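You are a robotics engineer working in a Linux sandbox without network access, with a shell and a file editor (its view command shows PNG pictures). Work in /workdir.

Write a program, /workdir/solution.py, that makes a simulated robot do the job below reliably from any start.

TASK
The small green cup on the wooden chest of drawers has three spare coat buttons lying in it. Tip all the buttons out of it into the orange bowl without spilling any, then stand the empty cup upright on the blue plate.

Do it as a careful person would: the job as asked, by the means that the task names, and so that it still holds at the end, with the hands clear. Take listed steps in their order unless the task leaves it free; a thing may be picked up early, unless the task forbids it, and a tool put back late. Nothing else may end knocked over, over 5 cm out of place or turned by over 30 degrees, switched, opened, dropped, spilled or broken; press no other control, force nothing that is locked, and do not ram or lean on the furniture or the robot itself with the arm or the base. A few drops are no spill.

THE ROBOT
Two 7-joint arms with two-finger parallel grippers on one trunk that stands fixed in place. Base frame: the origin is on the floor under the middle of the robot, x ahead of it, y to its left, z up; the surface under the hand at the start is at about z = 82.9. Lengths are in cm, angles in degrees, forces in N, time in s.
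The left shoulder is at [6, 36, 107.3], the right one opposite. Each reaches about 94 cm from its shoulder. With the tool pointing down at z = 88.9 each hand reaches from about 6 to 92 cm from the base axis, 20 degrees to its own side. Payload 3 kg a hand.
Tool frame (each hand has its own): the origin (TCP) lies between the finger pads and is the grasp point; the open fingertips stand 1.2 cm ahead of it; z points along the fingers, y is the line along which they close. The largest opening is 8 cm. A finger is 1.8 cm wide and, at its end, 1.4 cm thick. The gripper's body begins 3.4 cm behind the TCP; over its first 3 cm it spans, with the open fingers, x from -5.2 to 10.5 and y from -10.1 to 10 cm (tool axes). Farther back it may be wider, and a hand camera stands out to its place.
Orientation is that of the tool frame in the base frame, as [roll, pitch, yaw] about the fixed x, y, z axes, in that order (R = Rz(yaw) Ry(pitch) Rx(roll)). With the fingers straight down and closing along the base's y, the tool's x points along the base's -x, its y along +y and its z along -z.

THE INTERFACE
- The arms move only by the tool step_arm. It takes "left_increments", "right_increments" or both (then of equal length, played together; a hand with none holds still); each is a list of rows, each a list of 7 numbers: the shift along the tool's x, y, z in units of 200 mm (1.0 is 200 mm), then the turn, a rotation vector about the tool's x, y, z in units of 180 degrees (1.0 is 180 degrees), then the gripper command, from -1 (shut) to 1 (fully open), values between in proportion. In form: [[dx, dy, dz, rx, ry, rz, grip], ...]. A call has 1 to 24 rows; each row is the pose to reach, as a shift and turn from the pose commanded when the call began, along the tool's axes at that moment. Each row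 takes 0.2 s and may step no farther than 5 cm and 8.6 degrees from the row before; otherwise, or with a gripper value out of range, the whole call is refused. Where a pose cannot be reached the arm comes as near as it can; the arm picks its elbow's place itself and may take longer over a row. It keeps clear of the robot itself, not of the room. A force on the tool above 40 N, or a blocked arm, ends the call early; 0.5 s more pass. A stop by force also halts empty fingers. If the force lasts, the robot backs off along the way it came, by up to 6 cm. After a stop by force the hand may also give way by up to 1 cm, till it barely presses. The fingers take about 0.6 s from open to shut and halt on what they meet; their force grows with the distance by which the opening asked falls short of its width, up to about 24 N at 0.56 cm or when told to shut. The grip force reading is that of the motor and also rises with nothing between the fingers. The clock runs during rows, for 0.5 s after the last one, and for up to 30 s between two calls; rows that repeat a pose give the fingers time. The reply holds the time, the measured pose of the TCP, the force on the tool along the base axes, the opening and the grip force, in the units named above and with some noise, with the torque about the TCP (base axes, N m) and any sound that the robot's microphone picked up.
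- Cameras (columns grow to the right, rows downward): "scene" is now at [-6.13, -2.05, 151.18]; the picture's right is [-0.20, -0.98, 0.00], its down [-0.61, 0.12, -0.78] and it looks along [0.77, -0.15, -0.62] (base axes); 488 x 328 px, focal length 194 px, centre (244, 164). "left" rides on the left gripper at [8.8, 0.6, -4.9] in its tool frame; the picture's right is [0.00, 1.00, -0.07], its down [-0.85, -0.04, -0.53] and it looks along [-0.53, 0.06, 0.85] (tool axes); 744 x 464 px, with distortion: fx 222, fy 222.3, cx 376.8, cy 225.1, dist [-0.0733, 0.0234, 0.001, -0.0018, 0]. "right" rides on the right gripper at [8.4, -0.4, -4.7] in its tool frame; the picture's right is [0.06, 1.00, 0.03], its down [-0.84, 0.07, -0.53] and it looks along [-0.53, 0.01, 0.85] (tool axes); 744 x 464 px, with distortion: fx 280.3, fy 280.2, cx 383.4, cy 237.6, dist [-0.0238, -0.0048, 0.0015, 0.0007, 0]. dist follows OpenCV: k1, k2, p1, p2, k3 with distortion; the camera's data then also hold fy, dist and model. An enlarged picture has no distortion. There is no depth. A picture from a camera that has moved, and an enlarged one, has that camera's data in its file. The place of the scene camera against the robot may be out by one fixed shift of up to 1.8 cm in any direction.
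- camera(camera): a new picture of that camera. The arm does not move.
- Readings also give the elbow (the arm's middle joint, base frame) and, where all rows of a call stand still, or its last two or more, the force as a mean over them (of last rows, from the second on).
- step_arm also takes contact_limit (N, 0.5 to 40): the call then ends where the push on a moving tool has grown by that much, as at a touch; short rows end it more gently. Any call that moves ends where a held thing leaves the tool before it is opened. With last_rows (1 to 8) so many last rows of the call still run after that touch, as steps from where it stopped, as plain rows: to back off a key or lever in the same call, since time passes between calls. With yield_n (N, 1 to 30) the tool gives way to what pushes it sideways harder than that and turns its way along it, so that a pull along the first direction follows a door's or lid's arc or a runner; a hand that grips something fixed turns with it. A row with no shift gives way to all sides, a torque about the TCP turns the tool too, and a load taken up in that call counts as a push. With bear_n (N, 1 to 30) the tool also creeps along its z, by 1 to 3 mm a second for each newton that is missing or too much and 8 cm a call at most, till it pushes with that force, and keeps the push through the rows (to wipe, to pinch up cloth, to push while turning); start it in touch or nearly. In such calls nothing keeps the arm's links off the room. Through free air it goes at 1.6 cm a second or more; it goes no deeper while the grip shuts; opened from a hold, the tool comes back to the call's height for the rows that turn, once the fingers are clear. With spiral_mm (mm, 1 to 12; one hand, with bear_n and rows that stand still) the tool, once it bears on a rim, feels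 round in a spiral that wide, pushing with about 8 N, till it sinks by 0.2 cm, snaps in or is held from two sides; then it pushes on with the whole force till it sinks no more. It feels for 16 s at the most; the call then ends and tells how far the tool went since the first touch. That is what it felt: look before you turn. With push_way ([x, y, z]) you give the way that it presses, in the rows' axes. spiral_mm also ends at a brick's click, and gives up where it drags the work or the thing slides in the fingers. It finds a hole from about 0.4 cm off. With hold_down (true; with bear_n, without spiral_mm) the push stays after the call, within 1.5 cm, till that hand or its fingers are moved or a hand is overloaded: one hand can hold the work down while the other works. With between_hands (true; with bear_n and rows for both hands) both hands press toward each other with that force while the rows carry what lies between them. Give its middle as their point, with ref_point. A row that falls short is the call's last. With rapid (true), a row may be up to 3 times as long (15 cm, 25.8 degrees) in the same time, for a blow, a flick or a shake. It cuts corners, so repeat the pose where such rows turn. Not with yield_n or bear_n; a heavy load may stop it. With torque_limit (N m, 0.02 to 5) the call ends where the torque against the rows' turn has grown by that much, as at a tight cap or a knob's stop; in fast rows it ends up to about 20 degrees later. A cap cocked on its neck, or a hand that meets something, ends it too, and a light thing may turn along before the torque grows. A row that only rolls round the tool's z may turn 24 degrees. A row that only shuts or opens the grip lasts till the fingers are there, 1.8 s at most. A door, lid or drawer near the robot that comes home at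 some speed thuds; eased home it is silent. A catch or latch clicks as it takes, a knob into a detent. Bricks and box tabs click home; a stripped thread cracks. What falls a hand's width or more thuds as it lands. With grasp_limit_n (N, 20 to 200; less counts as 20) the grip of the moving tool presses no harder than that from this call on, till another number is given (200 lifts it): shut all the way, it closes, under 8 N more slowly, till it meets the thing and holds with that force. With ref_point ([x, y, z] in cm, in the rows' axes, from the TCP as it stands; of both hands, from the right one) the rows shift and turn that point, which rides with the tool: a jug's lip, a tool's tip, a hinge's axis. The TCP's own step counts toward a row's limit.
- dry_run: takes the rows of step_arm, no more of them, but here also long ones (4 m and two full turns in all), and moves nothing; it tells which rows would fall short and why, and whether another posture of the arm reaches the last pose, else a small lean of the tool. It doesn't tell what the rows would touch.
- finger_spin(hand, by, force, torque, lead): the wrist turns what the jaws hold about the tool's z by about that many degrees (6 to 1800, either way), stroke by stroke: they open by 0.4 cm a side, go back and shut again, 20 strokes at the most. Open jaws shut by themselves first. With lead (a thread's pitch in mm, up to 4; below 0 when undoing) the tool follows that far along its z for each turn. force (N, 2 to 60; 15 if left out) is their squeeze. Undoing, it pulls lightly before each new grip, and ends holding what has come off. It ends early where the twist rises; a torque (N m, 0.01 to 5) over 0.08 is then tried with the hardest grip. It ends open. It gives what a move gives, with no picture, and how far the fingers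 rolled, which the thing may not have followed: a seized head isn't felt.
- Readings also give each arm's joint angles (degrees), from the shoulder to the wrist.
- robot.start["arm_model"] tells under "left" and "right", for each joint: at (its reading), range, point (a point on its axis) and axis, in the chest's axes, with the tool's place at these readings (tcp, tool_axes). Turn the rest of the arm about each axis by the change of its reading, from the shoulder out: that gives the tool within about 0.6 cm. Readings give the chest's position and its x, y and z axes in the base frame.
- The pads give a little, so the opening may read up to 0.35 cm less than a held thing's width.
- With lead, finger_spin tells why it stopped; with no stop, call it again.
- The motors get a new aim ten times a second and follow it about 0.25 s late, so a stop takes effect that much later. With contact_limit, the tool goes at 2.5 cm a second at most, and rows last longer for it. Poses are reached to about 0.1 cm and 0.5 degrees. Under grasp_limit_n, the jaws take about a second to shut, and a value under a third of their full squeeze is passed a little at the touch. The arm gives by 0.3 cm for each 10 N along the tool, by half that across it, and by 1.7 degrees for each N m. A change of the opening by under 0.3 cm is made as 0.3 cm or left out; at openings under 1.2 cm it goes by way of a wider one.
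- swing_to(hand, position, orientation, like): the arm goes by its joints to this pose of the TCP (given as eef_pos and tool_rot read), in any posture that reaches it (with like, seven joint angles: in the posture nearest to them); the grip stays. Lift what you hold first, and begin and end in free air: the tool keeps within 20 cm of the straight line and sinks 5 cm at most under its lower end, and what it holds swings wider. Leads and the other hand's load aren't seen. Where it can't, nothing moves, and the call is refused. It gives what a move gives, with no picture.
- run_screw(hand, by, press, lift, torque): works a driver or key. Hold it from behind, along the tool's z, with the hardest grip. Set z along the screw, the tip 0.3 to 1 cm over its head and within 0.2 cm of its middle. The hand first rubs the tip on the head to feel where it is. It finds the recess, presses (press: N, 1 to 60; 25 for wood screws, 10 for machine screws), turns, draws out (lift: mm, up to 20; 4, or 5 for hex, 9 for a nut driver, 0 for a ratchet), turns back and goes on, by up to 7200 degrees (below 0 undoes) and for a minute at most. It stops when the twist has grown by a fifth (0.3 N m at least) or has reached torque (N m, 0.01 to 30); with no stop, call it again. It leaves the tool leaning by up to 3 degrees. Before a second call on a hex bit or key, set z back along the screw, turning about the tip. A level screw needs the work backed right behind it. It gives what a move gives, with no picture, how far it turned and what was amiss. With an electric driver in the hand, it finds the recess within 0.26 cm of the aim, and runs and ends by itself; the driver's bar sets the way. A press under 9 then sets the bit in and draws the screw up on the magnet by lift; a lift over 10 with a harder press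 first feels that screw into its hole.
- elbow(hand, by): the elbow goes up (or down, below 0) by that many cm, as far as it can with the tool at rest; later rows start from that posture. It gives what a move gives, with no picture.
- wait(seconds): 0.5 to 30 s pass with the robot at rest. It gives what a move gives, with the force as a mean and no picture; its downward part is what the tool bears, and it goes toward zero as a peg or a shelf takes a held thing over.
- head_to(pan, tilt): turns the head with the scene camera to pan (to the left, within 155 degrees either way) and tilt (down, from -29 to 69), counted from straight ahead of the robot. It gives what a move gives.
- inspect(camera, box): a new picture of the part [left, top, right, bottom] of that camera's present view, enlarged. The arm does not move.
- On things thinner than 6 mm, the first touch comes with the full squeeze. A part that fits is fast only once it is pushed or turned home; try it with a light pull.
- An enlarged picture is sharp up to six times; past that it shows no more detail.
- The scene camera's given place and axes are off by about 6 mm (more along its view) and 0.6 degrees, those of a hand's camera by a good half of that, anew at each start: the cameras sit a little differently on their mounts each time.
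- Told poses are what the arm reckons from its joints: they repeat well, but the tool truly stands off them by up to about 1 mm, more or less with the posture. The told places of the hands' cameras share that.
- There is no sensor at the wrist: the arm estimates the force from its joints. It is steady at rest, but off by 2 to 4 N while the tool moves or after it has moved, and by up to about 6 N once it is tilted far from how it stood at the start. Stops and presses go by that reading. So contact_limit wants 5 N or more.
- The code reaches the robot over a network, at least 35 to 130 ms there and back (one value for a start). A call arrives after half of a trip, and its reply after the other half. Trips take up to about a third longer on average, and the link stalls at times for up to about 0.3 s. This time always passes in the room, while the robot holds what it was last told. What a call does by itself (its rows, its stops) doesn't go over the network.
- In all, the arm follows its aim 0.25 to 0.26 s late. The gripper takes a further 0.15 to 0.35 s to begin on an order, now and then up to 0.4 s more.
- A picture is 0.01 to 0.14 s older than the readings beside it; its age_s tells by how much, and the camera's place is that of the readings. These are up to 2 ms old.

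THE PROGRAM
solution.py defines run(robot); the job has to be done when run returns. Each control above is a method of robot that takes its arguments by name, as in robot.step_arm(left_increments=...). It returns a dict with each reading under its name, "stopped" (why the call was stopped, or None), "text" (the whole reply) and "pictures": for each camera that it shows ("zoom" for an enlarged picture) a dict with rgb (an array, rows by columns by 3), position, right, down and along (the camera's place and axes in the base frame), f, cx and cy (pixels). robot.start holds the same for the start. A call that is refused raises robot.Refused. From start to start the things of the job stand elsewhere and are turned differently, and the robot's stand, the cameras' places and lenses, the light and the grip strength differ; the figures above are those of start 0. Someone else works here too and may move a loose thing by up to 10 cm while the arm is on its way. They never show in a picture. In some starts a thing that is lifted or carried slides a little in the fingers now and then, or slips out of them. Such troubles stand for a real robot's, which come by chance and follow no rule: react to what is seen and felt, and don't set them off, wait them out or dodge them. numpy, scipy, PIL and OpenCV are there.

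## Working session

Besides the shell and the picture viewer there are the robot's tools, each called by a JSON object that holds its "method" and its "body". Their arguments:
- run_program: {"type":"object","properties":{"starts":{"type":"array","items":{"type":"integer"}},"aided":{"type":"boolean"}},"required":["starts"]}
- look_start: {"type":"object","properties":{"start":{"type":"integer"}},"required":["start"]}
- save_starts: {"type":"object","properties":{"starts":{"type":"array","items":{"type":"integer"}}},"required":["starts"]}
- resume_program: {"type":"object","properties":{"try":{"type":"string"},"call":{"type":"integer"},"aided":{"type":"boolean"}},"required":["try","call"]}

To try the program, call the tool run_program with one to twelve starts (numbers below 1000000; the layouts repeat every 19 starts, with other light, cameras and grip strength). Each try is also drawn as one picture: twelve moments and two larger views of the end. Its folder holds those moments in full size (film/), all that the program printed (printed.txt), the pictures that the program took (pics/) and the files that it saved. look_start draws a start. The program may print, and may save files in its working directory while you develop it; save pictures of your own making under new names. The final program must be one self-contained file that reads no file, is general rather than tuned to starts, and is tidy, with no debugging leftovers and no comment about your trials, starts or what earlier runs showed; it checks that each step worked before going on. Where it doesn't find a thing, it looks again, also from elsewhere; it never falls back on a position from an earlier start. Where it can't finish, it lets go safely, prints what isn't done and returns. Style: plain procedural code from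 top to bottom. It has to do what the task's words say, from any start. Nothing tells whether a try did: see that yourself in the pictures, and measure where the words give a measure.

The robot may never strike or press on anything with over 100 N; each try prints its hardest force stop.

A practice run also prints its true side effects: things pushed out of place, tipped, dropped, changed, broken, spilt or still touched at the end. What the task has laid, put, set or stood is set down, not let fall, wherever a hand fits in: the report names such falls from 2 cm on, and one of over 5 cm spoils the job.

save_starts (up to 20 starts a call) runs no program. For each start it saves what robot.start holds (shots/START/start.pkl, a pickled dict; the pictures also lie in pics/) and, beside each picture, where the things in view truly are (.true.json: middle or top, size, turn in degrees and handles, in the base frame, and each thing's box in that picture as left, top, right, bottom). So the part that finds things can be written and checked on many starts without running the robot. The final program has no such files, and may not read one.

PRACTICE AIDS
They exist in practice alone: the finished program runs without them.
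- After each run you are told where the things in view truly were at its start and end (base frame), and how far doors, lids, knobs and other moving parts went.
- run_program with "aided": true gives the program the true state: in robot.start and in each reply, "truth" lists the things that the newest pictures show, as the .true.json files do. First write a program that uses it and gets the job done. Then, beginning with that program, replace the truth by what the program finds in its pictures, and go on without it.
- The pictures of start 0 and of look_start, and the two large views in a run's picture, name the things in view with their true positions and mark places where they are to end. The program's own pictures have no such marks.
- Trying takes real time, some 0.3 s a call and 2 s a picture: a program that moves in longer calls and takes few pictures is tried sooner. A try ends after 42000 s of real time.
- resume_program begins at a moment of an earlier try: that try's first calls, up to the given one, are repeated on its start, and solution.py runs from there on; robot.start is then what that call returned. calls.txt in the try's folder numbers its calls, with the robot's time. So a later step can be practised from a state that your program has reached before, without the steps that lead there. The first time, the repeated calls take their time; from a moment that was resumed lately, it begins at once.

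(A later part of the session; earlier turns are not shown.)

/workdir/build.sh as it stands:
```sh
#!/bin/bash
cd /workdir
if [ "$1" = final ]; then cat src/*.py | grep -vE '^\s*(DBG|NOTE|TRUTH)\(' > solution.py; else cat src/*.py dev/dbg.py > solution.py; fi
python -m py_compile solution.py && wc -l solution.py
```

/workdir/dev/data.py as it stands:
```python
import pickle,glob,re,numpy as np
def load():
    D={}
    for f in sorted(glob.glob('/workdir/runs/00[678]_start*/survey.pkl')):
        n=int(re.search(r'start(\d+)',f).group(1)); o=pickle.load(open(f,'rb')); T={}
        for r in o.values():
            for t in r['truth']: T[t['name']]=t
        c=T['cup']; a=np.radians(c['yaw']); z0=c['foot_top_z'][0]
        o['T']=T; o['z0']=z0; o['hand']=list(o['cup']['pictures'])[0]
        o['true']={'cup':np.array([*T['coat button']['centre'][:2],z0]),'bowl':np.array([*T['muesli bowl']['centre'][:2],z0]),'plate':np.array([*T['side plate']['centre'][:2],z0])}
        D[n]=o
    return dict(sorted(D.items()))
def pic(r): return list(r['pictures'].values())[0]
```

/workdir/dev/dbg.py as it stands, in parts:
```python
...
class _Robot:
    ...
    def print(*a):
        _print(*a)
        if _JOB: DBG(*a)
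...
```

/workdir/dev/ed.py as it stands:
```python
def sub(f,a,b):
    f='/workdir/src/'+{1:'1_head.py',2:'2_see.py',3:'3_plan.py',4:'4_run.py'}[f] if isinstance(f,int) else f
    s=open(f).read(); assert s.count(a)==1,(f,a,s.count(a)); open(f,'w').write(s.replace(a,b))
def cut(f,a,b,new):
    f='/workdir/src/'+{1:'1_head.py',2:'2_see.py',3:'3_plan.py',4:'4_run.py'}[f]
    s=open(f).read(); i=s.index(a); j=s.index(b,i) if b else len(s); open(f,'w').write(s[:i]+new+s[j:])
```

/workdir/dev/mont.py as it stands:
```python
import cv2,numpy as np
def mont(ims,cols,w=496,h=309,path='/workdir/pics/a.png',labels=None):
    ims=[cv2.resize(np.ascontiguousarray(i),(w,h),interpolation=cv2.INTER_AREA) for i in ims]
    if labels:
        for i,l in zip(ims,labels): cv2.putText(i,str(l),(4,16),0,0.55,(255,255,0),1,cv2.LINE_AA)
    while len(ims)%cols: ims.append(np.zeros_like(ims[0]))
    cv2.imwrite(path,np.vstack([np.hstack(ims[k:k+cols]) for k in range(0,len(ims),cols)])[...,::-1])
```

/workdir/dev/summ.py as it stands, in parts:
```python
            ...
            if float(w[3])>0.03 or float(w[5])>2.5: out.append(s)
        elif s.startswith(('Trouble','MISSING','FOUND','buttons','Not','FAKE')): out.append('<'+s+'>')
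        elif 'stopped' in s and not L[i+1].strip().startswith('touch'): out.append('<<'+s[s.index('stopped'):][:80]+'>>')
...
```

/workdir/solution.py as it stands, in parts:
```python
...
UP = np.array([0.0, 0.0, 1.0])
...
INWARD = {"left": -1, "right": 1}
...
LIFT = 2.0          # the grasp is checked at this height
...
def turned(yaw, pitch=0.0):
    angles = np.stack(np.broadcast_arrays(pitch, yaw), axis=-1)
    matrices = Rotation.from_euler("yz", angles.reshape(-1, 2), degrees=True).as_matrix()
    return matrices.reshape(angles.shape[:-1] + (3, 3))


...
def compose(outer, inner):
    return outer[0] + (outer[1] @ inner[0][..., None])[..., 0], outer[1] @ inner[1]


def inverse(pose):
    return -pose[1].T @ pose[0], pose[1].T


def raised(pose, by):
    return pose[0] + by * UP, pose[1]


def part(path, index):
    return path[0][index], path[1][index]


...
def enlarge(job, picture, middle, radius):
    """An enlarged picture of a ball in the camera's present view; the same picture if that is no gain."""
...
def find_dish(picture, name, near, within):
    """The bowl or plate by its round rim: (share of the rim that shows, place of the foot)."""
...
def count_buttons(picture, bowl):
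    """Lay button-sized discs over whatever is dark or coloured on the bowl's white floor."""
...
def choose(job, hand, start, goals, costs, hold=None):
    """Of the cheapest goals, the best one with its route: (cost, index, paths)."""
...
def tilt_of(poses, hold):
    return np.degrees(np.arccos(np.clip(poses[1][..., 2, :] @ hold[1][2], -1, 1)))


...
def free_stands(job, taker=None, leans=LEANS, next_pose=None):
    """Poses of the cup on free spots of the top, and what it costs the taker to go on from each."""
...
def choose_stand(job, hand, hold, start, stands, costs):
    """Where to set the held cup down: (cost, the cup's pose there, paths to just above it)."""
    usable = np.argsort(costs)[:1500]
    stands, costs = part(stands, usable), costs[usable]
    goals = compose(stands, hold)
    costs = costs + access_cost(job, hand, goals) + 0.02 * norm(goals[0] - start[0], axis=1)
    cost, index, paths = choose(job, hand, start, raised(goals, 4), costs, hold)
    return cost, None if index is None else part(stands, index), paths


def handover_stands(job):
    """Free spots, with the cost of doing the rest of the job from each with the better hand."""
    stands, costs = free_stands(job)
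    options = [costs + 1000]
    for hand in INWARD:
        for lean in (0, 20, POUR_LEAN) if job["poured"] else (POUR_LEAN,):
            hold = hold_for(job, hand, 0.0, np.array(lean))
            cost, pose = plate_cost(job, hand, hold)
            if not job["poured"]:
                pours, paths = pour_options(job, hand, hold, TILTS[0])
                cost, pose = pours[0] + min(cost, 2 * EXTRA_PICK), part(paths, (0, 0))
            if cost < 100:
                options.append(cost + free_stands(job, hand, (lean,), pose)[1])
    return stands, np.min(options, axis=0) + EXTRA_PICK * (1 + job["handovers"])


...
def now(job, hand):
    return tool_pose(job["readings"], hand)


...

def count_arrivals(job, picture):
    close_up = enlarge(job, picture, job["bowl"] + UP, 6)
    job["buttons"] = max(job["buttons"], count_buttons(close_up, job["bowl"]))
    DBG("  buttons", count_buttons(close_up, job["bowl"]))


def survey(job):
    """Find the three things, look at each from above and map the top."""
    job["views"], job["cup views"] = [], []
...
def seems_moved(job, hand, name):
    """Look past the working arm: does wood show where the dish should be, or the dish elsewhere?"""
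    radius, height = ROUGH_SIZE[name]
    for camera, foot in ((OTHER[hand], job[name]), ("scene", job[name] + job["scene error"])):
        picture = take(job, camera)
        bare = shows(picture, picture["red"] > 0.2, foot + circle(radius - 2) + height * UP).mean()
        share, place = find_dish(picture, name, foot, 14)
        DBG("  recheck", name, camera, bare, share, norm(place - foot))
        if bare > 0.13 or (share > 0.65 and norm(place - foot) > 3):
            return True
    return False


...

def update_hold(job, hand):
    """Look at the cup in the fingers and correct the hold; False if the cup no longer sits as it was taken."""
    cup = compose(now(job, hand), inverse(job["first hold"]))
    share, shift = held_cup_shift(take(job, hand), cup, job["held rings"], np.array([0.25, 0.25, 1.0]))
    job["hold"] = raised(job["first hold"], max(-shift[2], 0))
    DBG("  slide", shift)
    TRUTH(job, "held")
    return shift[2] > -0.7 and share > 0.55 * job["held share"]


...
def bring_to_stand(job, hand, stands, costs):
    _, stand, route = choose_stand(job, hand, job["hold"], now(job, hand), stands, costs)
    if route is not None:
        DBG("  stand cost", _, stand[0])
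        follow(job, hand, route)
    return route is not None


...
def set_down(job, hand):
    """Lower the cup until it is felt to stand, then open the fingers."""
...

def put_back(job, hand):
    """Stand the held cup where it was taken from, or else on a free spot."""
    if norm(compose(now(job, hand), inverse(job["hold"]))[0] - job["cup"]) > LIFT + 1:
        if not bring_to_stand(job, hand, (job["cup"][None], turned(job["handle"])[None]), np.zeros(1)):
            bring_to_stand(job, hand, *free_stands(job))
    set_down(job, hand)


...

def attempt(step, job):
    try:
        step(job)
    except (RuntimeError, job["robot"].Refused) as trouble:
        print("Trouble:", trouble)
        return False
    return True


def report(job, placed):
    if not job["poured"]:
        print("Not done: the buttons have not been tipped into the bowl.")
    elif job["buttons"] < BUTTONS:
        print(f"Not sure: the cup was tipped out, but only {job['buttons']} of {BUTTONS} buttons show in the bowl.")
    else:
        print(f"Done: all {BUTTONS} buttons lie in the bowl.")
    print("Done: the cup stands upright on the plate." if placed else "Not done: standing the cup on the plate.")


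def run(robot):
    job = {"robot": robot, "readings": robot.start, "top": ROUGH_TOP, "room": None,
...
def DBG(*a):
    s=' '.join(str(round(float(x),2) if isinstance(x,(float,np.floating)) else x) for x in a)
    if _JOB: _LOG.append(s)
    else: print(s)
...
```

```bash
cd /workdir && sed -i "s/'Trouble','MISSING'/'REFUSED','Trouble','MISSING'/" dev/summ.py && python dev/summ.py 019; grep -n -B25 -A6 "Trouble" runs/019_start0/log.txt | cut -c1-220
```

```text
019_start0 dq 7.0 
    R y52.5 l43.0 c9.77 hov[-0.04 -0.08 0.44] s0.2 <FAKE bowl [-5.56 -3.23  0.  ]> <FAKE plate [2.51 4.27 0.  ]> <<stopped (right hand): the held thing left the tool; the commanded pose is now th>> <Trouble: the cup is not between the fingers> 
    L y-22.5 l0.0 c11.65 hov[ 0.08 -0.15 -0.23] s-0.23 s-0.12 touch-0.18 
    R y45.0 l43.0 c7.58 hov[-0.19 0.05 0.5 ] s-0.03 <FAKE bowl [2.64 1.49 0.  ]> <FAKE plate [-0.07  5.33  0.  ]> s-0.13 recheck bowl left 0.05 0.54 3.1 recheck bowl scene 0.05 0.71 2.62 thud106 thud117 <buttons 1> s0.03 recheck bowl left 0.03 0.71 2.82 recheck bowl scene 0.05 0.65 2.62 <buttons 1> recheck plate left 0.35 0.5 3.81 <FOUND AGAIN plate [ 0.62 -5.35 -0.  ]> s0.16 touch0.44 <buttons 3>
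019_start11 dq 6.0 
    R y22.5 l43.0 c14.84 hov[0.02 0.24 0.21] s0.04 <FAKE bowl [-6.35  2.99  0.  ]> <FAKE plate [4.28 4.45 0.  ]> s0.05 recheck bowl left 0.62 0.46 6.77 <REFUSED> <FOUND AGAIN bowl [ 6.31 -3.    0.  ]> s0. <buttons 3> recheck plate left 0.42 0.69 6.28 <FOUND AGAIN plate [-4.28 -4.06  0.  ]> s0.1 touch0.48 <buttons 3>
019_start12 dq 5.0 
    R y-15.0 l43.0 c9.01 hov[0.01 0.22 0.04] s0.1 <FAKE bowl [-1.23 -5.56  0.  ]> <FAKE plate [3.36 7.3  0.  ]> s0.02 recheck bowl left 0.28 0.62 4.59 <FOUND AGAIN bowl [0.92 5.39 0.  ]> <REFUSED> s0.08 <buttons 2> s0.05 recheck bowl scene 0.0 0.35 8.78 <buttons 3> recheck plate left 0.52 0.6 7.56 <FOUND AGAIN plate [-2.44 -7.03 -0.  ]> s0.1 touch0.55 <buttons 3>
019_start14 dq 4.0 
    R y22.5 l43.0 c6.84 hov[-0.05 0.29 0.01] s0.08 <FAKE bowl [ 0.99 -3.32  0.  ]> <FAKE plate [2.87 3.72 0.  ]> s0.08 recheck bowl left 0.23 1.0 3.57 <REFUSED> <FOUND AGAIN bowl [-1.19  3.3   0.  ]> <REFUSED> s0.1 <buttons 3> recheck plate left 0.32 0.77 3.7 <FOUND AGAIN plate [-2.46 -3.55  0.  ]> s0.15 touch0.48 <buttons 3>
019_start303 dq 7.0 
    L y-187.5 l0.0 c11.84 hov[ 0.11 0.29 -0.32] s0.12 s0.25 touch0.06 
    R y-7.5 l43.0 c8.43 hov[0.13 0.12 0.1 ] s0.04 <FAKE bowl [-2.9  -5.13  0.  ]> <FAKE plate [-8.44 -1.07  0.  ]> s0.03 recheck bowl left 0.33 0.92 5.65 <REFUSED> <FOUND AGAIN bowl [2.63 4.57 0.  ]> <REFUSED> s-0. <buttons 3> recheck plate left 0.43 0.81 8.1 <FOUND AGAIN plate [8.03 1.35 0.  ]> s0.06 touch0.5 <buttons 3>
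17-      pic 5 camera left ['look_from_above', 'survey']
18-      pic 6 inspect left ['survey', 'attempt']
19-  cup sightings [(0.94, 0.56)]
20-  err survey cup [ 0.03 -0.16 -0.05] -2.0 0.99 bowl [-0.4   0.49] plate [-0.57 -0.47]
21-plan right yaw 52.5 lean 43.0 direct True cost 9.77
22-      t 30.8 l [ 45.98  40.02 122.82] w 8.0 0.0 F [-0.1  0.1  1. ] q [-11 -31  -1 128  14  79 -76] dq 1.0 
23-      t 33.9 r [ 73.96 -15.98 109.16] w 8.0 0.1 F [-0.2 -1.5 -1.3] q [ 20  23   2  89 -30  62  49] dq 2.0 
24-      t 35.9 r [75.15  6.35 93.76] w 8.0 0.0 F [ 0.7 -0.3 -1.3] q [ 38  52   0  66 -50  56  96] dq 0.0 
25-      pic 7 camera right ['pick_up', 'pick_up']
26-  cup sightings [(0.89, 0.98)]
27-  err hover cup [-0.04 -0.08  0.44] 0.0 0.99 bowl [-0.4   0.49] plate [-0.57 -0.47]
28-      t 38.1 r [75.15  6.35 93.03] w 8.0 0.0 F [ 0.9  0.9 -0.4] q [ 38  52   0  68 -51  54  96] dq 0.0 
29-      t 41.6 r [75.02  6.48 88.3 ] w 8.0 0.0 F [ 0.8  0.8 -0.8] q [ 39  56  -2  67 -52  52  99] dq 2.0 
30-      t 43.4 r [75.07  6.43 88.27] w 6.21 24.0 F [-0.5  0.2 -0.8] q [ 39  56  -2  67 -52  51  99] dq 2.0 
31-      pic 8 camera right ['pick_up', 'pick_up']
32-held fit [(0.63, array([ 0.58,  0.22, -0.18])), (0.78, array([0.74, 0.42, 0.02])), (0.47, array([0.06, 0.29, 0.36])), (0.36, array([0.37, 0.44, 0.35]))]
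33-      t 45.3 r [75.08  6.44 90.32] w 6.21 24.2 F [ 0.5  0.5 -2.1] q [ 39  54  -1  68 -51  52  98] dq 1.0 
34-      pic 9 camera right ['update_hold', 'check_hold']
35-held fit [(0.83, array([-0.05,  0.  ,  0.26])), (0.88, array([0.09, 0.15, 0.2 ])), (0.51, array([0.17, 0.19, 0.19])), (0.35, array([-0.08,  0.32,  0.23]))]
36-  slide [0.09 0.15 0.2 ]
37-  err held [-0.05 -0.06  0.45] hold [-0.21 -0.27  4.92] lean 43.0
38-FAKE bowl [-5.56 -3.23  0.  ]
39-FAKE plate [2.51 4.27 0.  ]
40-  pour cost 4.09
41-      t 47.1 r [75.21  6.06 97.61] w 0.0 0.1 F [ 1.2  0.1 -2.7] q [ 38  48   0  68 -48  56  93] dq 1.0 stopped (right hand): the held thing left the tool; the commanded pose is now the measured one
42:Trouble: the cup is not between the fingers
43-      t 49.1 r [75.25  6.06 97.56] w 7.95 0.1 F [ 1.6 -0.8 -2. ] q [ 38  48  -1  68 -48  56  93] dq 1.0 
44-      t 52.4 r [ 60.25 -33.94 120.76] w 7.95 0.0 F [ 1.1 -0.5 -0.5] q [  8  -9  -4 112  -8  69  -6] dq 4.0 
45-      t 54.4 r [ 45.95 -40.02 123.32] w 7.95 0.0 F [ 1.4  1.4 -1.5] q [ -9 -35  -1 131  11  74 -50] dq 1.0 
46-      pic 10 camera left ['find_things', 'survey']
47-      pic 11 camera right ['find_things', 'survey']
48-      pic 12 camera scene ['find_things', 'survey']
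```

```bash
cd /workdir && python - <<'EOF'
import glob,numpy as np
np.set_printoptions(precision=2,suppress=True,linewidth=200)
D={}
for pre in ('014','015','016'):
  for f in glob.glob(f'runs/{pre}*/log.txt'):
    for l in open(f):
        if 'recheck' in l:
            w=l.split(); D.setdefault((w[1],'scene' if w[2]=='scene' else 'hand'),[]).append([float(x) for x in w[3:6]])
for k,v in D.items():
    v=np.array(v); v=v[np.argsort(-v[:,2])]
    print(k,len(v),'bare max',v[:,0].max()); print(' share',v[:,1]); print(' dist ',v[:,2])
EOF
cat dev/load.py dev/show.py; grep -n "pic\|recheck" runs/019_start0/log.txt | sed -n 28,60p
```

```text
('bowl', 'hand') 30 bare max 0.0
 share [0.58 0.81 0.79 0.71 0.52 0.48 0.44 0.65 0.75 0.88 0.48 0.79 0.52 0.83 0.77 0.73 0.77 0.81 0.79 0.81 0.79 0.65 0.75 0.83 0.75 0.75 0.75 0.65 0.83 0.77]
 dist  [2.04 1.53 1.49 1.49 1.41 1.3  1.06 0.86 0.86 0.86 0.82 0.81 0.81 0.73 0.71 0.71 0.54 0.54 0.54 0.51 0.45 0.45 0.45 0.45 0.45 0.41 0.28 0.28 0.22 0.14]
('bowl', 'scene') 30 bare max 0.07
 share [0.42 0.44 0.46 0.79 0.48 0.77 0.75 0.71 0.81 0.33 0.71 0.81 0.81 0.46 0.77 0.79 0.75 0.79 0.67 0.73 0.69 0.44 0.79 0.75 0.85 0.81 0.79 0.48 0.81 0.83]
 dist  [5.69 4.12 3.24 1.68 1.4  1.12 1.1  1.06 1.02 1.02 1.   1.   0.86 0.86 0.86 0.81 0.71 0.71 0.71 0.71 0.64 0.54 0.51 0.51 0.45 0.45 0.41 0.28 0.28 0.22]
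('plate', 'hand') 30 bare max 0.07
 share [0.29 0.81 0.38 0.44 0.52 0.67 0.31 0.42 0.5  0.54 0.85 0.73 0.56 0.62 0.62 0.29 0.35 0.56 0.79 0.81 0.81 0.83 0.85 0.69 0.79 0.5  0.6  0.54 0.81 0.81]
 dist  [4.73 3.28 3.14 2.46 2.36 2.33 2.28 2.26 2.13 1.94 1.7  1.68 1.61 1.61 1.53 1.53 1.49 1.49 1.06 1.02 0.82 0.81 0.73 0.71 0.57 0.51 0.51 0.45 0.22 0.14]
('plate', 'scene') 29 bare max 0.0
 share [0.19 0.79 0.35 0.42 0.71 0.62 0.81 0.69 0.77 0.73 0.75 0.77 0.81 0.65 0.69 0.46 0.69 0.73 0.56 0.56 0.81 0.75 0.52 0.79 0.65 0.65 0.73 0.67 0.56]
 dist  [2.   1.49 1.12 1.12 1.1  1.06 1.06 0.82 0.81 0.81 0.54 0.54 0.54 0.51 0.51 0.51 0.51 0.45 0.41 0.41 0.41 0.28 0.28 0.28 0.22 0.22 0.22 0.22 0.14]
import sys,time,os
from data import *
from mont import mont
exec(''.join(open('/workdir/src/'+f).read() for f in sorted(os.listdir('/workdir/src')) if f.endswith('.py'))+open('/workdir/dev/dbg.py').read())

def run_pics(name):
    d=pickle.load(open(f'/workdir/runs/{name}/pics.pkl','rb'))
    for e in d['pics']: e['pic']['rgb']=cv2.imdecode(e['pic']['rgb'],1); e['pic']['camera']=e['camera']
    return d

import glob
def all_runs(*pre):
    for p in pre:
        for f in sorted(glob.glob(f'/workdir/runs/{p}_start*')):
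            if os.path.exists(f+'/pics.pkl'): yield os.path.basename(f), run_pics(os.path.basename(f))
def true_cup(e):
    c=[t for t in e['truth'] if t['name']=='cup']
    if not c or c[0]['tilt']>3: return None,None
    c=c[0]; return np.array([*(np.array(c['centre'])-1.95*heading(np.array(c['yaw'])))[:2],(sum(c['foot_top_z'])+c['centre'][2])/3-3.25]),c['yaw']
def dev_pic(d,k):
    e=d['pics'][k]
    return developed({'white':{e['camera']:white_of(d['start']['pictures'][e['camera']])}},e['camera'],e['pic'])
def crop(p,c,r,n=240):
    u=project(p,c); h=int(r*p['f']/norm(c-p['position'])); im=cv2.copyMakeBorder(p['rgb'],600,600,600,600,0); u=u.astype(int)+600
    return cv2.resize(im[u[1]-h:u[1]+h,u[0]-h:u[0]+h],(n,n))
def dev0(p): return developed({'white':{0:white_of(p)}},0,p)
from load import *
ims=[];L=[];C={}
for a in sys.argv[2:]:
    r,ks=a.split(':'); d=run_pics(r)
    for k in ks.split(','): ims.append(d['pics'][int(k)]['pic']['rgb']); L.append(r+' '+k)
c=int(sys.argv[1]); w=min(744,1488//c); mont(ims,c,w,w*464//744,labels=L)
109:      pic 27 inspect left ['survey', 'attempt']
115:      pic 28 camera right ['pick_up', 'pick_up']
121:      pic 29 camera right ['pick_up', 'pick_up']
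124:      pic 30 camera right ['update_hold', 'check_hold']
134:      pic 31 camera right ['update_hold', 'check_hold']
138:      pic 32 camera left ['seems_moved', 'bring_over_bowl']
139:  recheck bowl left 0.05 0.54 3.1
140:      pic 33 camera scene ['seems_moved', 'bring_over_bowl']
141:  recheck bowl scene 0.05 0.71 2.62
170:      pic 34 camera right ['look_from_above', 'pour']
171:      pic 35 inspect right ['count_arrivals', 'pour']
177:      pic 36 camera right ['update_hold', 'check_hold']
181:      pic 37 camera left ['seems_moved', 'bring_over_bowl']
182:  recheck bowl left 0.03 0.71 2.82
183:      pic 38 camera scene ['seems_moved', 'bring_over_bowl']
184:  recheck bowl scene 0.05 0.65 2.62
217:      pic 39 camera right ['look_from_above', 'pour']
218:      pic 40 inspect right ['count_arrivals', 'pour']
224:      pic 41 camera left ['seems_moved', 'bring_over_plate']
225:  recheck plate left 0.35 0.5 3.81
229:      pic 42 camera right ['look_from_above', 'find_again']
230:      pic 43 camera left ['find_again', 'bring_over_plate']
231:      pic 44 camera scene ['find_again', 'bring_over_plate']
237:      pic 45 camera left ['seems_moved', 'bring_over_plate']
238:  recheck plate left 0.0 0.58 1.53
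239:      pic 46 camera scene ['seems_moved', 'bring_over_plate']
240:  recheck plate scene 0.0 0.77 1.4
241:      pic 47 camera right ['update_hold', 'set_down']
256:      pic 48 camera left ['find_things', 'survey']
257:      pic 49 camera right ['find_things', 'survey']
258:      pic 50 camera scene ['find_things', 'survey']
261:      pic 51 camera right ['look_from_above', 'survey']
264:      pic 52 camera right ['look_from_above', 'survey']
```

```bash
cd /workdir && cat > /tmp/e.py <<'EOF'
import sys; sys.path.insert(0,'dev')
from ed import *
sub(4,'(share > 0.65 and norm(place - foot) > 3)','(share > 0.6 and norm(place - foot) > 2.1)')
sub(4,'''def count_arrivals(job, picture):
    close_up = enlarge(job, picture, job["bowl"] + UP, 6)
    job["buttons"] = max(job["buttons"], count_buttons(close_up, job["bowl"]))
    DBG("  buttons", count_buttons(close_up, job["bowl"]))
''','''def count_arrivals(job, picture):
    """Count the buttons in a picture of the bowl from above."""
    share, place = find_dish(picture, "bowl", job["bowl"], 12)
    DBG("  bowl for count", share, place - job["bowl"])
    bowl = place if share > 0.7 else job["bowl"]
    job["buttons"] = max(job["buttons"], count_buttons(enlarge(job, picture, bowl + UP, 6), bowl))
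    DBG("  buttons", job["buttons"])
''')
sub(3,'''    """Where to set the held cup down: (cost, the cup's pose there, paths to just above it)."""''','''    """Where to set the held cup down: (cost, paths to just above that place)."""''')
sub(3,'''    cost, index, paths = choose(job, hand, start, raised(goals, 4), costs, hold)
    return cost, None if index is None else part(stands, index), paths
''','''    cost, _, paths = choose(job, hand, start, raised(goals, 4), costs, hold)
    return cost, paths
''')
sub(4,'''    _, stand, route = choose_stand(''','''    _, route = choose_stand(''')
sub(4,'DBG("  stand cost", _, stand[0])','DBG("  stand cost", _)')
sub(4,'''    update_hold(job, hand)
    landing =''','''    if tilt_of(now(job, hand), job["hold"]) > 8:
        raise RuntimeError("the cup is not upright, so it cannot be let go here")
    update_hold(job, hand)
    landing =''')
cut(4,'def put_back','    for hand in INWARD:\n        if job["readings"]','''def carry_back(job):
    """Bring the held cup over the place it was taken from, or else over a free spot."""
    hand = job["holder"]
    if norm(compose(now(job, hand), inverse(job["hold"]))[0] - job["cup"]) > LIFT + 1:
        if not bring_to_stand(job, hand, (job["cup"][None], turned(job["handle"])[None]), np.zeros(1)):
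            bring_to_stand(job, hand, *free_stands(job))


def withdraw(job):
    """Put the cup down if it is still held, and draw both hands back."""
    if job["holder"]:
        attempt(carry_back, job)
    if job["holder"]:
        set_down(job, job["holder"])
''')
sub(4,'''def attempt(step, job):
    try:
        step(job)
    except (RuntimeError, job["robot"].Refused) as trouble:
        print("Trouble:", trouble)
        return False
    return True


''','')
sub(4,'''def carry_back(job):''','''# ---------------------------------------------------------------- the job

def attempt(step, job):
    try:
        step(job)
    except (RuntimeError, ValueError, job["robot"].Refused) as trouble:
        print("Trouble:", trouble)
        return False
    return True


def carry_back(job):''')
sub(4,'''else "Not done: standing the cup on the plate.")
''','''else "Not done: standing the cup on the plate.")
    if job["holder"]:
        print("Not done: letting go of the cup, which would fall here.")
''')
EOF
python /tmp/e.py && ./build.sh final && awk 'length>120' solution.py; python -m pyflakes solution.py 2>&1 | head; python - <<'EOF'
import re,ast
s=open('/workdir/solution.py').read(); t=ast.parse(s)
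names=[n.name for n in t.body if isinstance(n,ast.FunctionDef)]+re.findall(r'^([A-Z_]+)',s,re.M)
print([n for n in names if len(re.findall(r'\b'+n+r'\b',s))<2])
for f in ast.walk(t):
    if isinstance(f,ast.FunctionDef):
        st={n.id for n in ast.walk(f) if isinstance(n,ast.Name) and isinstance(n.ctx,ast.Store)}|{a.arg for a in f.args.args}
        ld={n.id for n in ast.walk(f) if isinstance(n,ast.Name) and isinstance(n.ctx,ast.Load)}
        if st-ld-{'_'}: print(f.name,st-ld-{'_'})
EOF
./build.sh
```

```text
1187 solution.py
python3.13: No module named pyflakes
['run']
1255 solution.py
```

{"method": "run_program", "body": {"starts": [303,37,56,26,28,45,47,20,22,23,25,27], "aided": true}}

```text
start 303: the program ran to its end; ended at 167 s after 122 calls; force stops 0; side effects: none; picture: runs/020_start303/film.png
truly, at the start (base frame, cm): cup middle [75.0, 19.6, 86.0], turned 103.0 degrees; muesli bowl middle [84.2, 3.1, 85.8], turned -160.0 degrees; coat button middle [75.4, 17.8, 84.6], turned 83.0 degrees; side plate middle [77.4, -22.8, 83.9], turned 107.0 degrees; hand cream bottle middle [66.2, 30.0, 87.9], turned 161.0 degrees; earphone case middle [60.8, 36.2, 84.8], turned 180.0 degrees; hall table lamp middle [79.0, -51.7, 115.3], turned -158.0 degrees; cordless phone middle [93.6, 27.2, 96.3], turned -93.0 degrees
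truly, at the end (base frame, cm): cup middle [78.1, -22.6, 86.5], turned 60.0 degrees; muesli bowl middle [84.2, 3.1, 85.8], turned -160.0 degrees; coat button middle [86.6, 3.2, 83.9], turned 69.0 degrees; coat button middle [85.5, 2.0, 83.6], turned 28.0 degrees; coat button middle [83.5, 4.4, 83.6], turned -73.0 degrees; side plate middle [77.4, -22.8, 83.9], turned 107.0 degrees; hall table lamp middle [79.0, -51.7, 115.3], turned -158.0 degrees; earphone case middle [60.8, 36.2, 84.8], turned 180.0 degrees; hand cream bottle middle [66.2, 30.0, 87.9], turned 161.0 degrees
truly, parts that move: top left pine drawer slides from 0 (shut) to 314 (open) mm: 0 at the start, 0 to 0 on the way, 0 at the end; top right pine drawer slides from 0 (shut) to 314 (open) mm: 41 at the start, 41 to 41 on the way, 41 at the end
Done: all 3 buttons lie in the bowl.
Done: the cup stands upright on the plate.

start 37: the program ran to its end; ended at 194 s after 138 calls; force stops 0; side effects: none; picture: runs/020_start37/film.png
truly, at the start (base frame, cm): cup middle [75.0, 19.6, 86.0], turned 103.0 degrees; muesli bowl middle [84.2, 3.0, 85.8], turned -160.0 degrees; coat button middle [75.4, 17.8, 84.6], turned 83.0 degrees; side plate middle [77.4, -22.8, 83.9], turned 107.0 degrees; hand cream bottle middle [66.2, 30.0, 87.9], turned 161.0 degrees; earphone case middle [60.8, 36.2, 84.8], turned 180.0 degrees; hall table lamp middle [79.0, -51.7, 115.3], turned -158.0 degrees
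truly, at the end (base frame, cm): cup middle [77.7, -21.2, 86.5], turned 52.0 degrees; muesli bowl middle [84.2, 3.0, 85.8], turned -160.0 degrees; coat button middle [85.3, 5.0, 83.6], turned 127.0 degrees; coat button middle [83.7, 0.8, 83.6], turned 50.0 degrees; coat button middle [82.8, 4.7, 83.6], turned 158.0 degrees; side plate middle [77.4, -22.8, 83.9], turned 107.0 degrees; hall table lamp middle [79.0, -51.7, 115.3], turned -158.0 degrees; earphone case middle [60.8, 36.2, 84.8], turned 180.0 degrees; hand cream bottle middle [66.2, 30.0, 87.9], turned 161.0 degrees
truly, parts that move: top left pine drawer slides from 0 (shut) to 314 (open) mm: 0 at the start, 0 to 0 on the way, 0 at the end; top right pine drawer slides from 0 (shut) to 314 (open) mm: 41 at the start, 41 to 41 on the way, 41 at the end
Done: all 3 buttons lie in the bowl.
Done: the cup stands upright on the plate.

start 56: the program ran to its end; ended at 158 s after 109 calls; force stops 0; side effects: none; picture: runs/020_start56/film.png
truly, at the start (base frame, cm): cup middle [75.0, 19.6, 86.0], turned 103.0 degrees; muesli bowl middle [84.2, 3.0, 85.8], turned -160.0 degrees; coat button middle [75.4, 17.8, 84.6], turned 83.0 degrees; side plate middle [77.4, -22.8, 83.9], turned 107.0 degrees; hand cream bottle middle [66.2, 30.0, 87.9], turned 161.0 degrees; earphone case middle [60.8, 36.2, 84.8], turned 180.0 degrees; hall table lamp middle [79.0, -51.7, 115.3], turned -158.0 degrees; cordless phone middle [93.6, 27.2, 96.3], turned -93.0 degrees
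truly, at the end (base frame, cm): cup middle [78.7, -21.5, 86.5], turned 46.0 degrees; muesli bowl middle [84.2, 3.0, 85.8], turned -160.0 degrees; coat button middle [82.2, 2.5, 83.6], turned 121.0 degrees; coat button middle [82.7, 4.9, 83.6], turned 76.0 degrees; coat button middle [84.5, 3.9, 83.9], turned -107.0 degrees; side plate middle [77.4, -22.8, 83.9], turned 107.0 degrees; hall table lamp middle [79.0, -51.7, 115.3], turned -158.0 degrees; earphone case middle [60.8, 36.2, 84.8], turned 180.0 degrees; hand cream bottle middle [66.2, 30.0, 87.9], turned 161.0 degrees
truly, parts that move: top left pine drawer slides from 0 (shut) to 314 (open) mm: 0 at the start, 0 to 0 on the way, 0 at the end; top right pine drawer slides from 0 (shut) to 314 (open) mm: 41 at the start, 41 to 41 on the way, 41 at the end
Done: all 3 buttons lie in the bowl.
Done: the cup stands upright on the plate.

start 26: the program ran to its end; ended at 176 s after 133 calls; force stops 0; side effects: none; picture: runs/020_start26/film.png
truly, at the start (base frame, cm): cup middle [76.8, 28.1, 86.0], turned -101.0 degrees; muesli bowl middle [67.4, 3.2, 85.8], turned -168.0 degrees; side plate middle [81.1, -17.7, 83.8], turned -99.0 degrees; hall table lamp middle [91.9, -42.4, 115.3], turned -168.0 degrees; earphone case middle [65.8, 43.5, 83.7], turned -159.0 degrees; hand cream bottle middle [74.1, 39.9, 87.6], turned -169.0 degrees
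truly, at the end (base frame, cm): cup middle [79.7, -17.5, 86.5], turned -160.0 degrees; muesli bowl middle [67.4, 3.2, 85.8], turned -168.0 degrees; coat button middle [66.3, 2.9, 83.6], turned -70.0 degrees; coat button middle [68.3, 0.9, 83.6], turned 107.0 degrees; coat button middle [68.8, 1.3, 84.1], turned -165.0 degrees; side plate middle [81.1, -17.7, 83.8], turned -99.0 degrees; earphone case middle [65.8, 43.5, 83.7], turned -159.0 degrees
truly, parts that move: top left pine drawer slides from 0 (shut) to 314 (open) mm: 0 at the start, 0 to 0 on the way, 0 at the end; top right pine drawer slides from 0 (shut) to 314 (open) mm: 0 at the start, 0 to 0 on the way, 0 at the end
Not sure: the cup was tipped out, but only 2 of 3 buttons show in the bowl.
Done: the cup stands upright on the plate.

start 28: the program ran to its end; ended at 146 s after 102 calls; force stops 0; side effects: none; picture: runs/020_start28/film.png
truly, at the start (base frame, cm): cup middle [90.5, 22.2, 86.4], turned -38.0 degrees; muesli bowl middle [63.1, 16.2, 86.2], turned 40.0 degrees; side plate middle [69.3, -11.2, 84.3], turned 89.0 degrees; earphone case middle [59.7, 37.4, 85.3], turned -160.0 degrees
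truly, at the end (base frame, cm): cup middle [70.2, -11.9, 86.9], turned -74.0 degrees; muesli bowl middle [63.1, 16.2, 86.2], turned 40.0 degrees; coat button middle [64.7, 17.7, 84.0], turned 131.0 degrees; coat button middle [61.2, 14.6, 84.0], turned -144.0 degrees; coat button middle [63.0, 15.5, 84.3], turned -53.0 degrees; side plate middle [69.3, -11.2, 84.3], turned 89.0 degrees; earphone case middle [59.7, 37.4, 85.3], turned -160.0 degrees; hand cream bottle middle [70.7, 41.6, 88.6], turned -152.0 degrees
truly, parts that move: top left pine drawer slides from 0 (shut) to 314 (open) mm: 0 at the start, 0 to 0 on the way, 0 at the end; top right pine drawer slides from 0 (shut) to 314 (open) mm: 0 at the start, 0 to 0 on the way, 0 at the end
Done: all 3 buttons lie in the bowl.
Done: the cup stands upright on the plate.

start 45: the program ran to its end; ended at 187 s after 130 calls; force stops 0; side effects: none; picture: runs/020_start45/film.png
truly, at the start (base frame, cm): cup middle [76.8, 28.2, 86.0], turned -101.0 degrees; muesli bowl middle [67.4, 3.2, 85.8], turned -168.0 degrees; side plate middle [81.1, -17.7, 83.8], turned -99.0 degrees; hand cream bottle middle [74.1, 39.9, 87.6], turned -169.0 degrees; earphone case middle [65.8, 43.5, 83.7], turned -159.0 degrees; cordless phone middle [95.8, 32.8, 96.1], turned -87.0 degrees
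truly, at the end (base frame, cm): cup middle [81.3, -19.5, 86.5], turned -81.0 degrees; muesli bowl middle [67.4, 3.2, 85.8], turned -168.0 degrees; coat button middle [67.2, 3.5, 83.6], turned 56.0 degrees; coat button middle [69.2, 4.9, 83.6], turned 89.0 degrees; coat button middle [69.7, 4.4, 84.1], turned -124.0 degrees; side plate middle [81.1, -17.7, 83.8], turned -99.0 degrees; earphone case middle [65.8, 43.5, 83.7], turned -159.0 degrees; hand cream bottle middle [74.1, 39.9, 87.6], turned -169.0 degrees
truly, parts that move: top left pine drawer slides from 0 (shut) to 314 (open) mm: 0 at the start, 0 to 0 on the way, 0 at the end; top right pine drawer slides from 0 (shut) to 314 (open) mm: 0 at the start, 0 to 0 on the way, 0 at the end
Not sure: the cup was tipped out, but only 2 of 3 buttons show in the bowl.
Done: the cup stands upright on the plate.

start 47: the program ran to its end; ended at 140 s after 100 calls; force stops 0; side effects: none; picture: runs/020_start47/film.png
truly, at the start (base frame, cm): cup middle [90.5, 22.1, 86.4], turned -38.0 degrees; muesli bowl middle [63.1, 16.2, 86.2], turned 40.0 degrees; side plate middle [69.3, -11.3, 84.3], turned 89.0 degrees; earphone case middle [59.7, 37.4, 85.3], turned -160.0 degrees; hand cream bottle middle [70.8, 41.6, 88.6], turned -152.0 degrees; hall table lamp middle [93.9, -43.3, 115.7], turned -173.0 degrees
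truly, at the end (base frame, cm): cup middle [69.9, -11.6, 86.9], turned -91.0 degrees; muesli bowl middle [63.1, 16.2, 86.2], turned 40.0 degrees; coat button middle [64.1, 14.2, 84.0], turned -179.0 degrees; coat button middle [60.9, 15.5, 84.0], turned -39.0 degrees; coat button middle [61.9, 13.3, 84.4], turned 136.0 degrees; side plate middle [69.3, -11.3, 84.3], turned 89.0 degrees; earphone case middle [59.7, 37.4, 85.3], turned -160.0 degrees; hand cream bottle middle [70.8, 41.6, 88.6], turned -152.0 degrees
truly, parts that move: top left pine drawer slides from 0 (shut) to 314 (open) mm: 0 at the start, 0 to 0 on the way, 0 at the end; top right pine drawer slides from 0 (shut) to 314 (open) mm: 0 at the start, 0 to 0 on the way, 0 at the end
Done: all 3 buttons lie in the bowl.
Done: the cup stands upright on the plate.

start 20: the program ran to its end; ended at 202 s after 148 calls; force stops 0; side effects: hall cup tipped; picture: runs/020_start20/film.png
truly, at the start (base frame, cm): cup middle [65.6, 16.3, 86.7], turned -23.0 degrees; muesli bowl middle [65.1, -1.2, 86.5], turned 5.0 degrees; coat button middle [63.9, 17.0, 85.3], turned -43.0 degrees; side plate middle [86.7, -25.1, 84.6], turned -102.0 degrees; hand cream bottle middle [72.1, 31.3, 88.7], turned 162.0 degrees; hall table lamp middle [89.1, -55.8, 116.0], turned -179.0 degrees; earphone case middle [62.3, 35.4, 84.5], turned 180.0 degrees
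truly, at the end (base frame, cm): cup middle [67.2, 33.6, 85.8], turned 47.0 degrees; muesli bowl middle [65.1, -1.2, 86.5], turned 5.0 degrees; coat button middle [58.0, 30.5, 83.7], turned 127.0 degrees; side plate middle [86.7, -25.1, 84.6], turned -102.0 degrees; earphone case middle [61.8, 38.1, 84.5], turned -174.0 degrees
truly, parts that move: top left pine drawer slides from 0 (shut) to 314 (open) mm: 0 at the start, 0 to 0 on the way, 0 at the end
Trouble: the cup is not between the fingers
Trouble: no upright cup shows where it was seen before
Trouble: no upright cup shows where it was seen before
Trouble: no upright cup shows where it was seen before
Trouble: no upright cup shows where it was seen before
Trouble: no upright cup shows where it was seen before
Trouble: no upright cup shows where it was seen before
Trouble: no upright cup shows where it was seen before
Trouble: no upright cup shows where it was seen before
Not done: the buttons have not been tipped into the bowl.
Not done: standing the cup on the plate.

start 22: the program ran to its end; ended at 139 s after 105 calls; force stops 0; side effects: none; picture: runs/020_start22/film.png
truly, at the start (base frame, cm): cup middle [82.3, 13.4, 84.8], turned 86.0 degrees; muesli bowl middle [80.7, -1.6, 84.6], turned -98.0 degrees; coat button middle [82.2, 11.5, 83.4], turned 66.0 degrees; side plate middle [86.2, -23.1, 82.7], turned -15.0 degrees; hall table lamp middle [91.7, -50.2, 114.1], turned 159.0 degrees; hand cream bottle middle [74.6, 34.4, 86.2], turned -160.0 degrees; earphone case middle [66.0, 36.1, 82.5], turned 175.0 degrees
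truly, at the end (base frame, cm): cup middle [86.4, -21.5, 85.3], turned 72.0 degrees; muesli bowl middle [80.7, -1.6, 84.6], turned -98.0 degrees; coat button middle [81.1, -3.7, 82.4], turned 166.0 degrees; coat button middle [82.7, -2.8, 82.7], turned -51.0 degrees; side plate middle [86.2, -23.1, 82.7], turned -15.0 degrees; earphone case middle [66.0, 36.1, 82.5], turned 175.0 degrees
truly, parts that move: top left pine drawer slides from 0 (shut) to 314 (open) mm: 0 at the start, 0 to 0 on the way, 0 at the end; top right pine drawer slides from 0 (shut) to 314 (open) mm: 47.6 at the start, 47.6 to 47.6 on the way, 47.6 at the end
Done: all 3 buttons lie in the bowl.
Done: the cup stands upright on the plate.

start 23: the program ran to its end; ended at 196 s after 143 calls; force stops 0; side effects: none; picture: runs/020_start23/film.png
truly, at the start (base frame, cm): cup middle [82.3, 12.2, 85.8], turned 69.0 degrees; muesli bowl middle [67.5, 3.4, 85.6], turned 89.0 degrees; side plate middle [78.6, -28.2, 83.6], turned -56.0 degrees; earphone case middle [70.7, 34.2, 86.2], turned 41.0 degrees; hand cream bottle middle [78.8, 30.3, 87.4], turned 148.0 degrees
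truly, at the end (base frame, cm): cup middle [79.6, -27.5, 86.3], turned 43.0 degrees; muesli bowl middle [67.5, 3.4, 85.6], turned 89.0 degrees; coat button middle [68.6, 5.3, 83.3], turned 105.0 degrees; coat button middle [65.6, 2.6, 83.3], turned -28.0 degrees; coat button middle [68.1, 5.0, 83.8], turned 158.0 degrees; side plate middle [78.6, -28.2, 83.6], turned -56.0 degrees; earphone case middle [70.7, 34.2, 86.2], turned 41.0 degrees
truly, parts that move: top left pine drawer slides from 0 (shut) to 314 (open) mm: 0 at the start, 0 to 0 on the way, 0 at the end; top right pine drawer slides from 0 (shut) to 314 (open) mm: 0 at the start, 0 to 0 on the way, 0 at the end
Not sure: the cup was tipped out, but only 2 of 3 buttons show in the bowl.
Done: the cup stands upright on the plate.

start 25: the program ran to its end; ended at 103 s after 73 calls; force stops 0; side effects: none; picture: runs/020_start25/film.png
truly, at the start (base frame, cm): cup middle [81.6, 7.0, 86.4], turned 22.0 degrees; muesli bowl middle [62.4, -23.1, 86.2], turned 170.0 degrees; side plate middle [86.7, -30.0, 84.2], turned -51.0 degrees; hall table lamp middle [83.5, -64.5, 115.6], turned 178.0 degrees
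truly, at the end (base frame, cm): cup middle [88.1, -30.6, 86.9], turned -2.0 degrees; muesli bowl middle [62.4, -23.1, 86.2], turned 170.0 degrees; coat button middle [63.9, -21.4, 83.9], turned 172.0 degrees; coat button middle [61.9, -22.7, 83.9], turned 17.0 degrees; coat button middle [60.2, -23.3, 84.2], turned -66.0 degrees; side plate middle [86.7, -30.0, 84.2], turned -51.0 degrees
truly, parts that move: top left pine drawer slides from 0 (shut) to 314 (open) mm: 0 at the start, 0 to 0 on the way, 0 at the end; top right pine drawer slides from 0 (shut) to 314 (open) mm: 0 at the start, 0 to 0 on the way, 0 at the end
Done: all 3 buttons lie in the bowl.
Done: the cup stands upright on the plate.

start 27: the program ran to its end; ended at 161 s after 111 calls; force stops 0; side effects: none; picture: runs/020_start27/film.png
truly, at the start (base frame, cm): cup middle [79.0, 19.9, 84.8], turned -173.0 degrees; muesli bowl middle [64.2, 8.2, 84.6], turned -159.0 degrees; side plate middle [85.3, -19.3, 82.7], turned -92.0 degrees; hand cream bottle middle [69.9, 27.3, 86.6], turned -160.0 degrees
truly, at the end (base frame, cm): cup middle [87.5, -19.3, 85.3], turned -10.0 degrees; muesli bowl middle [64.2, 8.2, 84.6], turned -159.0 degrees; coat button middle [66.5, 7.9, 82.4], turned 148.0 degrees; coat button middle [65.1, 6.0, 82.4], turned 87.0 degrees; coat button middle [62.9, 6.9, 82.4], turned 54.0 degrees; side plate middle [85.3, -19.3, 82.7], turned -92.0 degrees; earphone case middle [63.3, 41.6, 82.5], turned 1.0 degrees; hand cream bottle middle [69.9, 27.3, 86.6], turned -160.0 degrees
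truly, parts that move: top left pine drawer slides from 0 (shut) to 314 (open) mm: 0 at the start, 0 to 0 on the way, 0 at the end; top right pine drawer slides from 0 (shut) to 314 (open) mm: 0 at the start, 0 to 0 on the way, 0 at the end
Done: all 3 buttons lie in the bowl.
Done: the cup stands upright on the plate.
```

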